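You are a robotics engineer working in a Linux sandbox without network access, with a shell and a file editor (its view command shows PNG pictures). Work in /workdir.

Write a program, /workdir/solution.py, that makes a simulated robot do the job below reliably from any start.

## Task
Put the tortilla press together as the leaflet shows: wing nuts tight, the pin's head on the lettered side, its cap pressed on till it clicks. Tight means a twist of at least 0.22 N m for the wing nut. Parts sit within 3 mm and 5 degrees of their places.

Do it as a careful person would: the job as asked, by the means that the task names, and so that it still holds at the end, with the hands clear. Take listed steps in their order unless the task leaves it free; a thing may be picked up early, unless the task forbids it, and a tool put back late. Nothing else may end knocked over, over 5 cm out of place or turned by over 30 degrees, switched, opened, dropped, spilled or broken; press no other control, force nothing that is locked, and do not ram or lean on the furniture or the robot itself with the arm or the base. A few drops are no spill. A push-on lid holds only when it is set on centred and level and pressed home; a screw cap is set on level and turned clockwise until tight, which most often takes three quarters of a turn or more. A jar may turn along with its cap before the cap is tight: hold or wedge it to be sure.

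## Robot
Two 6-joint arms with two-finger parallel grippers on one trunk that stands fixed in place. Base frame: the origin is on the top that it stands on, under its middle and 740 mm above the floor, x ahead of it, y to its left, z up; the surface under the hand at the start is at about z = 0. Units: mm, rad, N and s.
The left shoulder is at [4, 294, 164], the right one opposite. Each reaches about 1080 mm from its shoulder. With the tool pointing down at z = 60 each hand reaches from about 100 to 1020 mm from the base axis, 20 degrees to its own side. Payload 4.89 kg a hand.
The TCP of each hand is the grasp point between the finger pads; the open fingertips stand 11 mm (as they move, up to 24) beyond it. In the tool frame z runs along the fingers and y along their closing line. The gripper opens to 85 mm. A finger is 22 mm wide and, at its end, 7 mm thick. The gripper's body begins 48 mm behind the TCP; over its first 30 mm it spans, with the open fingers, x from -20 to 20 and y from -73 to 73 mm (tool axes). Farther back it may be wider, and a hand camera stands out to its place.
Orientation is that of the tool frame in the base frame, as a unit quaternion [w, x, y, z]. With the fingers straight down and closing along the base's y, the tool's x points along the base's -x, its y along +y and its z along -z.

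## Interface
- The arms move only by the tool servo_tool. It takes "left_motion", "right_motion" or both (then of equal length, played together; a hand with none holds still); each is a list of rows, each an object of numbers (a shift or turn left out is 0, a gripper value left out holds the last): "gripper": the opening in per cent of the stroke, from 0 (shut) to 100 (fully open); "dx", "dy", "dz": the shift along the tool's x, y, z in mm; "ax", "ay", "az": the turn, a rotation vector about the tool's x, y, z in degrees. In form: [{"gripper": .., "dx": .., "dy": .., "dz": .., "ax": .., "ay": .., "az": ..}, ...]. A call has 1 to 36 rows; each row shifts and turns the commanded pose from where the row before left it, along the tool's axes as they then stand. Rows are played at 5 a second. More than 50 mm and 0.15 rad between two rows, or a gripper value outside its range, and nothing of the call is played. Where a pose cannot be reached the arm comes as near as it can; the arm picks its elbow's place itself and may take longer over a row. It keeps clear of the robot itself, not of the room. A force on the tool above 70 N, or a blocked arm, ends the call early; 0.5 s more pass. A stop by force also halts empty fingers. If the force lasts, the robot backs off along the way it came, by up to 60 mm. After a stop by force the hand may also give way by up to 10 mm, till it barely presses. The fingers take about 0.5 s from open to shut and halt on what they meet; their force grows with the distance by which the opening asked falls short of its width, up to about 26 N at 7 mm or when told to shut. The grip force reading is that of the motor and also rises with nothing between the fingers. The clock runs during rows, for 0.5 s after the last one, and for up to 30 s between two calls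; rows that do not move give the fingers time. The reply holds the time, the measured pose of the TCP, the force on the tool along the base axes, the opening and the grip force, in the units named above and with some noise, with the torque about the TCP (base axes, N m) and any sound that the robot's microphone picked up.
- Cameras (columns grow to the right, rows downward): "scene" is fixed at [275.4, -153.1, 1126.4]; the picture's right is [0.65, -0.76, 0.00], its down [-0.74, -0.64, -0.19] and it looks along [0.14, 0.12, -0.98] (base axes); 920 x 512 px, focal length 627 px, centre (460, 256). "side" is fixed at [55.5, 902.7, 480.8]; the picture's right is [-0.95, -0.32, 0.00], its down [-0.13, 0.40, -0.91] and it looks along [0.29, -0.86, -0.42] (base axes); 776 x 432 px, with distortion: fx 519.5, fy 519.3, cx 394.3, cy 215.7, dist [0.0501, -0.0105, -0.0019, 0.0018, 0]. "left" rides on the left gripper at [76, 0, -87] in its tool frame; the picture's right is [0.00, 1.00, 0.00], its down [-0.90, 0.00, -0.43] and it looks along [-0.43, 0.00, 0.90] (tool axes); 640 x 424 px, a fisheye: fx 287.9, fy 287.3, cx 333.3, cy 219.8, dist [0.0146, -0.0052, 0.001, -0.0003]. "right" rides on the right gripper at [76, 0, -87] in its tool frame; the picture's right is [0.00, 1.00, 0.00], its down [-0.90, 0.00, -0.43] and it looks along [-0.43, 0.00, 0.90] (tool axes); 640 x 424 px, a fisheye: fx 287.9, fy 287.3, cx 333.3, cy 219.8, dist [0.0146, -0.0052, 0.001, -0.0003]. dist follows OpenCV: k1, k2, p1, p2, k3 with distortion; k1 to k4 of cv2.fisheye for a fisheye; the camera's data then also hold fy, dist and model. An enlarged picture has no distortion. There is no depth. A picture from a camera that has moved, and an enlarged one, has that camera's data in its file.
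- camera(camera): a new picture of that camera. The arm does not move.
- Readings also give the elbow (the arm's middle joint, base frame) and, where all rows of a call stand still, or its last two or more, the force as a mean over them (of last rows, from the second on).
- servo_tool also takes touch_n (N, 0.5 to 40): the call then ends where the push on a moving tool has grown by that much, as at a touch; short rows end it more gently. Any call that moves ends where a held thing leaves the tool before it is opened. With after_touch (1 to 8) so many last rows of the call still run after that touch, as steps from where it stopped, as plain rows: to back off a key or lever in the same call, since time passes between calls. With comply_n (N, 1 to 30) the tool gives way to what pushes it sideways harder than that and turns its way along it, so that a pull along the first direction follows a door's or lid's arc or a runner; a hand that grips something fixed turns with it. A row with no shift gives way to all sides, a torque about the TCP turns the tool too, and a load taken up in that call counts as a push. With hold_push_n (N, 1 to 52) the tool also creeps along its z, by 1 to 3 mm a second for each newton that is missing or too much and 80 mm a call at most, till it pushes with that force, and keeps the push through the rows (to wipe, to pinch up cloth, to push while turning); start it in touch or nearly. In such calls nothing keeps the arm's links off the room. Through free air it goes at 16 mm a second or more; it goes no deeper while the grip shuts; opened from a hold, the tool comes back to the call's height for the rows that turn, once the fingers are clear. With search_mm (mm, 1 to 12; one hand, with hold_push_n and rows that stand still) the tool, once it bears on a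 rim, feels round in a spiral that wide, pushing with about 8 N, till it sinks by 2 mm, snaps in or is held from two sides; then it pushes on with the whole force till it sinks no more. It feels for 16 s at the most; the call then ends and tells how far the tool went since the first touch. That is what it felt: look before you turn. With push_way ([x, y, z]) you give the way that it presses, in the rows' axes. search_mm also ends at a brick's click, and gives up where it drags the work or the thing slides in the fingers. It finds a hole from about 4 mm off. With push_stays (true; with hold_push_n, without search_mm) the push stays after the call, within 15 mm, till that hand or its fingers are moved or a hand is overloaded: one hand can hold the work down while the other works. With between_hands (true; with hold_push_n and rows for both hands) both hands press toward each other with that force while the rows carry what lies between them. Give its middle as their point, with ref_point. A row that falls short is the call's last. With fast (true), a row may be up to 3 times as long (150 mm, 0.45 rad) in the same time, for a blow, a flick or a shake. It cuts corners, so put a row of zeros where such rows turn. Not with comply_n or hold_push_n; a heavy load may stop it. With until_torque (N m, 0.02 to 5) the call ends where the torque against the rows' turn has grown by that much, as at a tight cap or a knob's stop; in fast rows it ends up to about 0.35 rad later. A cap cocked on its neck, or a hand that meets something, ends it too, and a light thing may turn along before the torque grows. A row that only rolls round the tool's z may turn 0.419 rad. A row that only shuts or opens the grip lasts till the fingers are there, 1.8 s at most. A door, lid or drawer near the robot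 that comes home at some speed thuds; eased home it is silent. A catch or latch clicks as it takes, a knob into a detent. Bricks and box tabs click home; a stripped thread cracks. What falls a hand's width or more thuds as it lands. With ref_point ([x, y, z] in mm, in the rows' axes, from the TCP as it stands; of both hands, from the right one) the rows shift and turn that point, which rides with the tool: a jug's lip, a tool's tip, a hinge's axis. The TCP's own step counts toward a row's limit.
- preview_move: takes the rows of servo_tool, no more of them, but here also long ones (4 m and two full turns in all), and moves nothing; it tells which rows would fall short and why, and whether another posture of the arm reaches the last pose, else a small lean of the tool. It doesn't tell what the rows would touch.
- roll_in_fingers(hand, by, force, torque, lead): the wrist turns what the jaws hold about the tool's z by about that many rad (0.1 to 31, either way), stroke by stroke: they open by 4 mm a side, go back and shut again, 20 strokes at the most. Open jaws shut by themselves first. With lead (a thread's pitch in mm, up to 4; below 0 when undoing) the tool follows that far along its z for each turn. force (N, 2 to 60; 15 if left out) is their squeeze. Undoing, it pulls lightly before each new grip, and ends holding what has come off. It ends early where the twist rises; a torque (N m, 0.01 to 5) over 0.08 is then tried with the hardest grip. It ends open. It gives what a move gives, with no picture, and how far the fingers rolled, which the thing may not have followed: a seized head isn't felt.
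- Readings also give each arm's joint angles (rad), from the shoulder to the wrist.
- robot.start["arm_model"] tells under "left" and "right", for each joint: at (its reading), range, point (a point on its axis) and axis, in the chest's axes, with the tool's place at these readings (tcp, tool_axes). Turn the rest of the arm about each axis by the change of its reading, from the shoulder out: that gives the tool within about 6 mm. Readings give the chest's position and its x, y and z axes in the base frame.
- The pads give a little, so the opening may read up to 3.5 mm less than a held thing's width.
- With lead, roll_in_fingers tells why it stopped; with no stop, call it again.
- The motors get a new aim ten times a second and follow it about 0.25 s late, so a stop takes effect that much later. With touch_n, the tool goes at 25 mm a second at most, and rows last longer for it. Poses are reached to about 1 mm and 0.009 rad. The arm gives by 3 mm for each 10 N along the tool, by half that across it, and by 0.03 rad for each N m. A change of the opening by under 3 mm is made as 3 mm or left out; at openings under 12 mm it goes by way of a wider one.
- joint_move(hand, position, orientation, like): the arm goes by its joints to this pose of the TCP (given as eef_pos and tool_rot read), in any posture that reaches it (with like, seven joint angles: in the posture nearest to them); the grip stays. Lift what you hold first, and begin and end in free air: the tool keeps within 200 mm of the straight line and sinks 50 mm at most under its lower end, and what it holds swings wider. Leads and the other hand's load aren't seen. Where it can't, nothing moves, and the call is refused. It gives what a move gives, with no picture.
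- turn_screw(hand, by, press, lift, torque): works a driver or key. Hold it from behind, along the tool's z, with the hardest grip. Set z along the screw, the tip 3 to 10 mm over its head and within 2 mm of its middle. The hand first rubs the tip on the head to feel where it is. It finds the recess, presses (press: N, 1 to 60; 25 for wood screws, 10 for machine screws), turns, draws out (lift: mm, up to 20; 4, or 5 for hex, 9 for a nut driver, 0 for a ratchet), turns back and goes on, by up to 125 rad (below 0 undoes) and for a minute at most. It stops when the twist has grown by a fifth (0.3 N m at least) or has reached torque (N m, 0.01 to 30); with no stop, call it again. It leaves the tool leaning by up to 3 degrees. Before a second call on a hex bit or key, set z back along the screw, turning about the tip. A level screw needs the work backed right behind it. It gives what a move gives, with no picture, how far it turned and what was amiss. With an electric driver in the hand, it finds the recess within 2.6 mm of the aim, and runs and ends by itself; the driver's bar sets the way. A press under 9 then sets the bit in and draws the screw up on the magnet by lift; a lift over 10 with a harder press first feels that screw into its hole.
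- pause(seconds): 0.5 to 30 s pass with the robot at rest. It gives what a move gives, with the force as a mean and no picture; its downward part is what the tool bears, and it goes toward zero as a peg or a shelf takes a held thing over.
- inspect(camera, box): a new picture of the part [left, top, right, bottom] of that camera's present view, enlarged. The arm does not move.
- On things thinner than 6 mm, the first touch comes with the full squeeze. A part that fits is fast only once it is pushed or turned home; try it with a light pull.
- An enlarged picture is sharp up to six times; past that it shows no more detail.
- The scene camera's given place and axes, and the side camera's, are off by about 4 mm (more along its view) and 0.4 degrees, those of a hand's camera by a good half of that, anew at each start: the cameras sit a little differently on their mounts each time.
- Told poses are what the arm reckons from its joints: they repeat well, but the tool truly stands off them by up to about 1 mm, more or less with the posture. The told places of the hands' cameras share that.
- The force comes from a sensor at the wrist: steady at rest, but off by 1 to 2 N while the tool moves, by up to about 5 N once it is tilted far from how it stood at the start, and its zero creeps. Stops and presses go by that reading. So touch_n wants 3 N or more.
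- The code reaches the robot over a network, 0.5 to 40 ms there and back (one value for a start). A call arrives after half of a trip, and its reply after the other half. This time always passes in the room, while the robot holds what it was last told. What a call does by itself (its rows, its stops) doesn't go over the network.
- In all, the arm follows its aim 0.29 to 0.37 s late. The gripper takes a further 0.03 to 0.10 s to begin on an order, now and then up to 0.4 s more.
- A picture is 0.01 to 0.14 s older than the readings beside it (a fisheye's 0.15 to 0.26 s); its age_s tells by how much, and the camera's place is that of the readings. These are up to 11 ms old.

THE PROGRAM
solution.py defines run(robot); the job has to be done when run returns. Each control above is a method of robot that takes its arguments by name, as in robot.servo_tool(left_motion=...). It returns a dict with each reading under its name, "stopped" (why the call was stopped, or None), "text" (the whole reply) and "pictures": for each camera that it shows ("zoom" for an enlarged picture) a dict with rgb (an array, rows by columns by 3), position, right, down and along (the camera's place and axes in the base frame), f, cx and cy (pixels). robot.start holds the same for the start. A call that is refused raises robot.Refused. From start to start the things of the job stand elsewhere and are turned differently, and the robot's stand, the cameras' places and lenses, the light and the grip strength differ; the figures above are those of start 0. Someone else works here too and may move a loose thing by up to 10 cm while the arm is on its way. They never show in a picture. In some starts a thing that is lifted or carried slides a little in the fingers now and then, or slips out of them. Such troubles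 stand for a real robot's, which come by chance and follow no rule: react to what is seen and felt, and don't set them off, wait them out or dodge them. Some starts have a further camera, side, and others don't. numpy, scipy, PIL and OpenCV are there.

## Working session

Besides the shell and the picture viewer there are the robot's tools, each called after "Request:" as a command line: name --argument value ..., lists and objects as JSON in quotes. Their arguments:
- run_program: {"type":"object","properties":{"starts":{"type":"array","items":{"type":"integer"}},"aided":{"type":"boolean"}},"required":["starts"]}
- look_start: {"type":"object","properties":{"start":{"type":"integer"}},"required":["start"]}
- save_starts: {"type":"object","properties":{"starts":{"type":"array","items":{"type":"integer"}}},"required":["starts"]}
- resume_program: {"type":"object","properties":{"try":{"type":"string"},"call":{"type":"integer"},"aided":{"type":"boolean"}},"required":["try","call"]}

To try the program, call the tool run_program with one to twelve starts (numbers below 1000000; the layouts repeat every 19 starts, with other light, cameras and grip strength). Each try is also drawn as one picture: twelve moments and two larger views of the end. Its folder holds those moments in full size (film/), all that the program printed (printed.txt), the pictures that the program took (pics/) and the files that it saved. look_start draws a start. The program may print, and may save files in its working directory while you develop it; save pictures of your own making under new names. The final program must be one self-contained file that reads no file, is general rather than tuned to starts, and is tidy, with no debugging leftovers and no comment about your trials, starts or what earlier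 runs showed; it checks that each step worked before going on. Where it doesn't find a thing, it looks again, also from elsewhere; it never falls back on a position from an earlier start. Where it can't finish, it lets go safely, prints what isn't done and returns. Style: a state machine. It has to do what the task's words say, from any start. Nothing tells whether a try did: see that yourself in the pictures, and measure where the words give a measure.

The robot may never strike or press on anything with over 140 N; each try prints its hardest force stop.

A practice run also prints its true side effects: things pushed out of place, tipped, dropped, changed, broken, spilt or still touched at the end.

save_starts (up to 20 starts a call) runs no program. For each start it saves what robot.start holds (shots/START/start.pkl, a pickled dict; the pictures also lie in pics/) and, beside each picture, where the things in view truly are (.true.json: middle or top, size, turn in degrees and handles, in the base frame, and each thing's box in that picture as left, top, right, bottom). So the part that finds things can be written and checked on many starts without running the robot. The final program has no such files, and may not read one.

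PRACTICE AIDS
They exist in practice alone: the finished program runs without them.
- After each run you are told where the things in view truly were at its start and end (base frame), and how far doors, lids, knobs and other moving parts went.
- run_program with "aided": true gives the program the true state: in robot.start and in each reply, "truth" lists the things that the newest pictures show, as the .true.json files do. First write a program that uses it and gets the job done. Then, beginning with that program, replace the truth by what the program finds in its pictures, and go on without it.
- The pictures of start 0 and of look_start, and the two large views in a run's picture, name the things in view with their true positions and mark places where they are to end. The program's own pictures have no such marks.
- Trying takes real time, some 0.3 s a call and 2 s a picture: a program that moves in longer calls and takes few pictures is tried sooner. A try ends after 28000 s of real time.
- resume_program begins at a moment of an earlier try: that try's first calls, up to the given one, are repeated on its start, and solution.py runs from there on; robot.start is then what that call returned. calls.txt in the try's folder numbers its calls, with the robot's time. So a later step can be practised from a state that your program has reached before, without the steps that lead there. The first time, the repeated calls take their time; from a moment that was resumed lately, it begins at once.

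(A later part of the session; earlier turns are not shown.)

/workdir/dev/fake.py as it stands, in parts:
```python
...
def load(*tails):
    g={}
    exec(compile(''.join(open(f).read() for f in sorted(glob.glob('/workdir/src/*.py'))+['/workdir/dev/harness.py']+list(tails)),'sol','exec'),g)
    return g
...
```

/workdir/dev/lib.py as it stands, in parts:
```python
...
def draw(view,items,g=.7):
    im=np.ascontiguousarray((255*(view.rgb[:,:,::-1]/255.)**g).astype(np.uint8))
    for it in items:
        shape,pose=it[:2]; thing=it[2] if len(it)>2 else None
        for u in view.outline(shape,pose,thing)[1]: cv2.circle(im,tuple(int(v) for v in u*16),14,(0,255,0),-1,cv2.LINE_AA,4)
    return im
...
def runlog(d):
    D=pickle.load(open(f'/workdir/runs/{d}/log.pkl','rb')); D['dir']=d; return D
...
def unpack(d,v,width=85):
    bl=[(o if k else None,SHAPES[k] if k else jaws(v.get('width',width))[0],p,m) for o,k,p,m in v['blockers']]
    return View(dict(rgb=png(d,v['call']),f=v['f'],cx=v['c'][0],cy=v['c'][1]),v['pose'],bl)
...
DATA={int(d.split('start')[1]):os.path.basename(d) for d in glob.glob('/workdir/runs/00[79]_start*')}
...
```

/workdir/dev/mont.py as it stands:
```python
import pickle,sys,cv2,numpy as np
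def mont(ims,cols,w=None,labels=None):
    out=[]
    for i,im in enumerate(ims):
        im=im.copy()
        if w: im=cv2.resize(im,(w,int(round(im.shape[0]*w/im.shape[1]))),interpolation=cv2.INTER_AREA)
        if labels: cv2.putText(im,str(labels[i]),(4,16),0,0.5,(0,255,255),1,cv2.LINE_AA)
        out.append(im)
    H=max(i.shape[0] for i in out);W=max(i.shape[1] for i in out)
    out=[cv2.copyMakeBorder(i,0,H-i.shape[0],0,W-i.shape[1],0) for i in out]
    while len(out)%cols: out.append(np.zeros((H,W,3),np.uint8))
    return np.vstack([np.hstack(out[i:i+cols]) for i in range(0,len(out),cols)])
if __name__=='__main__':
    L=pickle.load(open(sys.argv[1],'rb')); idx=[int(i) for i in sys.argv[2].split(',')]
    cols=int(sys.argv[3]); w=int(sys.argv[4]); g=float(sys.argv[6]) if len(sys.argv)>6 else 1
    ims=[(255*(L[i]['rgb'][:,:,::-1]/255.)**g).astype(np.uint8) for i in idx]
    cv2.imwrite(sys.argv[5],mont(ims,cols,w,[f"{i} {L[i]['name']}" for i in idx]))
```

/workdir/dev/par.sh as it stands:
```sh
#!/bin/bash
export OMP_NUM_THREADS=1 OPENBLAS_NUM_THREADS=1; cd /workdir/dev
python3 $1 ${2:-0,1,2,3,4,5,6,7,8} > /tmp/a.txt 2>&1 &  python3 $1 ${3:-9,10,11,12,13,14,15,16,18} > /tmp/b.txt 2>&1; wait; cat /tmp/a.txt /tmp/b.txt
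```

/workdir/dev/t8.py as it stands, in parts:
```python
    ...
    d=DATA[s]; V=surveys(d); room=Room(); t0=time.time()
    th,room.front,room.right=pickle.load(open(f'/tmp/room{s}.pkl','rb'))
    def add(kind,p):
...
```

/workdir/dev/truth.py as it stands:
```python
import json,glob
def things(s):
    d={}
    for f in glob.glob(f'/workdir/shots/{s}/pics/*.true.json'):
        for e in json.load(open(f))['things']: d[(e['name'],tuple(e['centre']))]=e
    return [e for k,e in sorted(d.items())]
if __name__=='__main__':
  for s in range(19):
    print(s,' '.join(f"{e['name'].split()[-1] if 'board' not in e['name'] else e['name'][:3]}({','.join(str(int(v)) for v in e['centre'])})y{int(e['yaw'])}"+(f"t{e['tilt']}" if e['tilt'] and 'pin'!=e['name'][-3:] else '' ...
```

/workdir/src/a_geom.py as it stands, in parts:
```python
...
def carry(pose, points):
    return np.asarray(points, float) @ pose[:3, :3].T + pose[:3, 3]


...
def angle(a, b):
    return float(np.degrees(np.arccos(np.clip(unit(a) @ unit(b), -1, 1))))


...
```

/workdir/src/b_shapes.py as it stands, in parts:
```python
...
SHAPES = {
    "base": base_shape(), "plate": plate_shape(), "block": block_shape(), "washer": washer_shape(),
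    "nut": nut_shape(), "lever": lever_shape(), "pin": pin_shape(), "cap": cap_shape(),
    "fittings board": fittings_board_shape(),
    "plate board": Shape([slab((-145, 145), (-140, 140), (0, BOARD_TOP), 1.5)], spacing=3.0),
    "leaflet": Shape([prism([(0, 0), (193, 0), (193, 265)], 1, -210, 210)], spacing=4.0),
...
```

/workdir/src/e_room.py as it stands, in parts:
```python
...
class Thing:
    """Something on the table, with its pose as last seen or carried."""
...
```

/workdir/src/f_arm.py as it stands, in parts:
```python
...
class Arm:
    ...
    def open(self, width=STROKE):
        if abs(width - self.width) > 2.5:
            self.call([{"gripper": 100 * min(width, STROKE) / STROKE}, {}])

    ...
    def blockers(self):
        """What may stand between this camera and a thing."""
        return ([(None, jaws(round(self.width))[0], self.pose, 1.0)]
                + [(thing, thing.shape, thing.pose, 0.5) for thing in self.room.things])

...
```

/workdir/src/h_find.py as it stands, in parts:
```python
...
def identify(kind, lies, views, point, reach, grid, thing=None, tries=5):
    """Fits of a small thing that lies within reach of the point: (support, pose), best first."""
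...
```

```bash
cd /workdir/dev; cat > t9.py <<'E'
from lib import *
cv2.setNumThreads(1)
rng=np.random.default_rng(0)
for s in map(int,sys.argv[1].split(',')):
    d=DATA[s]; D=runlog(d); G={}; out=f'{s} '; ims=[]; t0=time.time()
    th,_,_=pickle.load(open(f'/tmp/room{s}.pkl','rb'))
    for e in D['log']:
        if e['what']=='close': G.setdefault(e['id'],[]).append(e)
    for i,es in G.items():
        V=[unpack(d,e['view']) for e in es]; kind=es[0]['kind']
        for v in V: v.blockers=v.blockers[:1]+[(Thing(*t),SHAPES[t[0]],t[1],.5) for t in th]
        pt=es[0]['middle']+rng.uniform(-1,1,3)*(7,7,3)
        f=identify(kind,LIES[kind][0],V,pt,(12,12,7),.9); q0=f[0][0]
        if q0<.95: f=sorted(f+identify(kind,LIES[kind][1],V,pt,(12,12,7),.9),key=lambda x:-x[0])
        q,p=f[0]; c=carry(p,SHAPES[kind].centre)
        out+=f"| {kind[0]} {q0:.2f} {q:.2f} e{np.linalg.norm(c-es[0]['middle']):.1f} t{angle(p[:3,2],Z):.0f}"
        for v in V: ims.append(cv2.putText(cv2.resize(draw(v,[(SHAPES[kind],p)]),(200,200),interpolation=cv2.INTER_AREA),f'{s} {q:.2f}',(3,14),0,.5,(0,255,255)))
    cv2.imwrite(f'/tmp/close{s}.png',mont(ims,14)); print(out,round(time.time()-t0),flush=True)
E
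./par.sh t9.py
```

```text
0 | c 0.95 0.95 e0.4 t1| p 0.42 0.76 e0.7 t90| b 0.98 0.98 e0.8 t0| b 0.96 0.96 e1.2 t0| w 0.96 0.96 e1.4 t1| n 0.88 0.88 e0.8 t1| n 0.85 0.85 e1.0 t0 5
1 | n 0.83 0.83 e1.2 t1| p 0.56 0.75 e1.7 t90| b 0.98 0.98 e1.4 t0| n 0.83 0.83 e1.1 t1| b 0.94 0.94 e1.2 t0| w 0.91 0.97 e1.1 t1| c 0.89 0.89 e1.2 t89 6
2 | n 0.84 0.84 e0.7 t9| b 0.94 0.94 e0.5 t0| p 0.45 0.75 e1.5 t89| c 0.95 0.95 e0.7 t1| w 0.96 0.96 e0.7 t1| b 0.93 0.93 e1.1 t0| n 0.83 0.83 e1.4 t0 6
3 | n 0.89 0.89 e1.2 t1| b 0.96 0.96 e0.7 t0| c 0.73 0.73 e0.8 t95| p 0.83 0.84 e1.4 t90| n 0.83 0.83 e0.7 t1| w 0.93 0.93 e1.6 t1| b 0.92 0.92 e1.3 t1 7
4 | b 0.93 0.93 e1.2 t1| n 0.89 0.89 e1.3 t1| c 0.94 0.94 e1.7 t1| p 0.78 0.78 e1.8 t90| w 0.91 0.91 e1.7 t1| n 0.79 0.79 e2.0 t1| b 0.86 0.86 e1.7 t2 7
5 | b 0.97 0.97 e0.9 t14| p 0.58 0.76 e1.1 t90| b 0.98 0.98 e1.3 t0| w 0.97 0.97 e0.8 t1| c 0.96 0.96 e1.1 t1| n 0.59 0.65 e1.0 t23| n 0.87 0.87 e0.6 t1 5
6 | n 0.84 0.84 e1.1 t2| b 0.99 0.99 e0.9 t14| p 0.80 0.80 e0.5 t90| c 0.96 0.96 e1.2 t1| w 0.92 0.92 e1.2 t0| b 0.96 0.96 e1.0 t0| n 0.87 0.87 e0.8 t1 5
7 | c 0.93 0.93 e0.3 t1| p 0.77 0.77 e0.4 t90| n 0.47 0.75 e0.6 t53| n 0.83 0.83 e0.8 t1| w 0.95 0.95 e0.6 t0| b 0.90 0.90 e1.0 t1| b 0.90 0.91 e0.6 t90 6
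8 | b 0.43 0.93 e1.2 t16| p 0.46 0.75 e1.0 t90| b 0.96 0.96 e1.9 t1| n 0.90 0.90 e1.9 t0| w 0.89 0.89 e0.8 t1| n 0.85 0.85 e1.4 t1| c 0.97 0.97 e1.3 t1 5
9 | n 0.88 0.88 e0.9 t114| b 0.95 0.95 e1.1 t15| p 0.73 0.74 e1.2 t90| b 0.88 0.88 e1.1 t90| n 0.86 0.86 e0.9 t0| c 0.96 0.96 e0.9 t1| w 0.95 0.95 e0.9 t1 5
10 | b 0.43 0.43 e2.0 t90| n 0.84 0.84 e0.6 t1| p 0.74 0.74 e1.1 t90| b 0.97 0.97 e1.1 t0| w 0.94 0.94 e0.6 t1| n 0.87 0.87 e0.8 t1| c 0.97 0.97 e0.8 t1 6
11 | c 0.96 0.96 e1.6 t1| b 0.91 0.91 e1.2 t12| n 0.87 0.87 e1.5 t1| p 0.82 0.82 e1.4 t90| b 0.98 0.98 e1.4 t0| w 0.97 0.97 e1.1 t1| n 0.88 0.88 e1.5 t0 6
12 | n 0.86 0.86 e0.3 t1| b 0.97 0.97 e0.9 t0| b 0.97 0.97 e0.5 t0| p 0.76 0.76 e0.5 t90| c 0.94 0.94 e0.5 t1| n 0.88 0.88 e0.3 t0| w 0.95 0.95 e0.4 t0 5
13 | b 0.90 0.90 e1.2 t12| n 0.83 0.83 e0.7 t0| b 0.98 0.98 e0.9 t12| p 0.72 0.72 e1.3 t90| c 0.95 0.95 e0.7 t1| w 0.96 0.96 e0.3 t1| n 0.81 0.81 e1.2 t0 6
14 | b 0.87 0.87 e1.5 t15| p 0.75 0.75 e1.8 t90| b 0.95 0.95 e1.4 t0| w 0.93 0.93 e1.4 t1| n 0.86 0.86 e1.2 t1| c 0.95 0.95 e1.0 t1| n 0.82 0.82 e1.0 t1 6
15 | n 0.86 0.86 e0.7 t8| n 0.84 0.84 e0.8 t0| p 0.74 0.74 e1.0 t90| b 0.94 0.94 e0.7 t14| w 0.95 0.95 e0.8 t1| c 0.91 0.91 e1.1 t2| b 0.93 0.93 e1.2 t1 6
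16 | n 0.83 0.83 e1.2 t1| p 0.56 0.74 e1.7 t90| b 0.91 0.91 e1.2 t1| b 0.82 0.82 e1.2 t90| w 0.88 0.90 e1.4 t1| c 0.50 0.93 e1.7 t35| n 0.82 0.82 e1.4 t1 6
18 | c 0.96 0.96 e0.9 t1| p 0.47 0.75 e0.7 t90| b 0.91 0.91 e1.3 t0| b 0.95 0.95 e1.2 t1| w 0.96 0.96 e1.1 t0| n 0.85 0.85 e1.4 t1| n 0.82 0.82 e1.5 t1 5
```

```bash
cd /workdir/dev; python3 - <<'E'
import cv2,numpy as np
ims=[cv2.imread(f'/tmp/close{s}.png') for s in (3,5,7,9,16)]
ims=[np.vstack([i[:,:1400],i[:,1400:]]) for i in ims[:4]]
cv2.imwrite('/workdir/my/a.png',np.vstack(ims))
E
```

```text
(no output)
```

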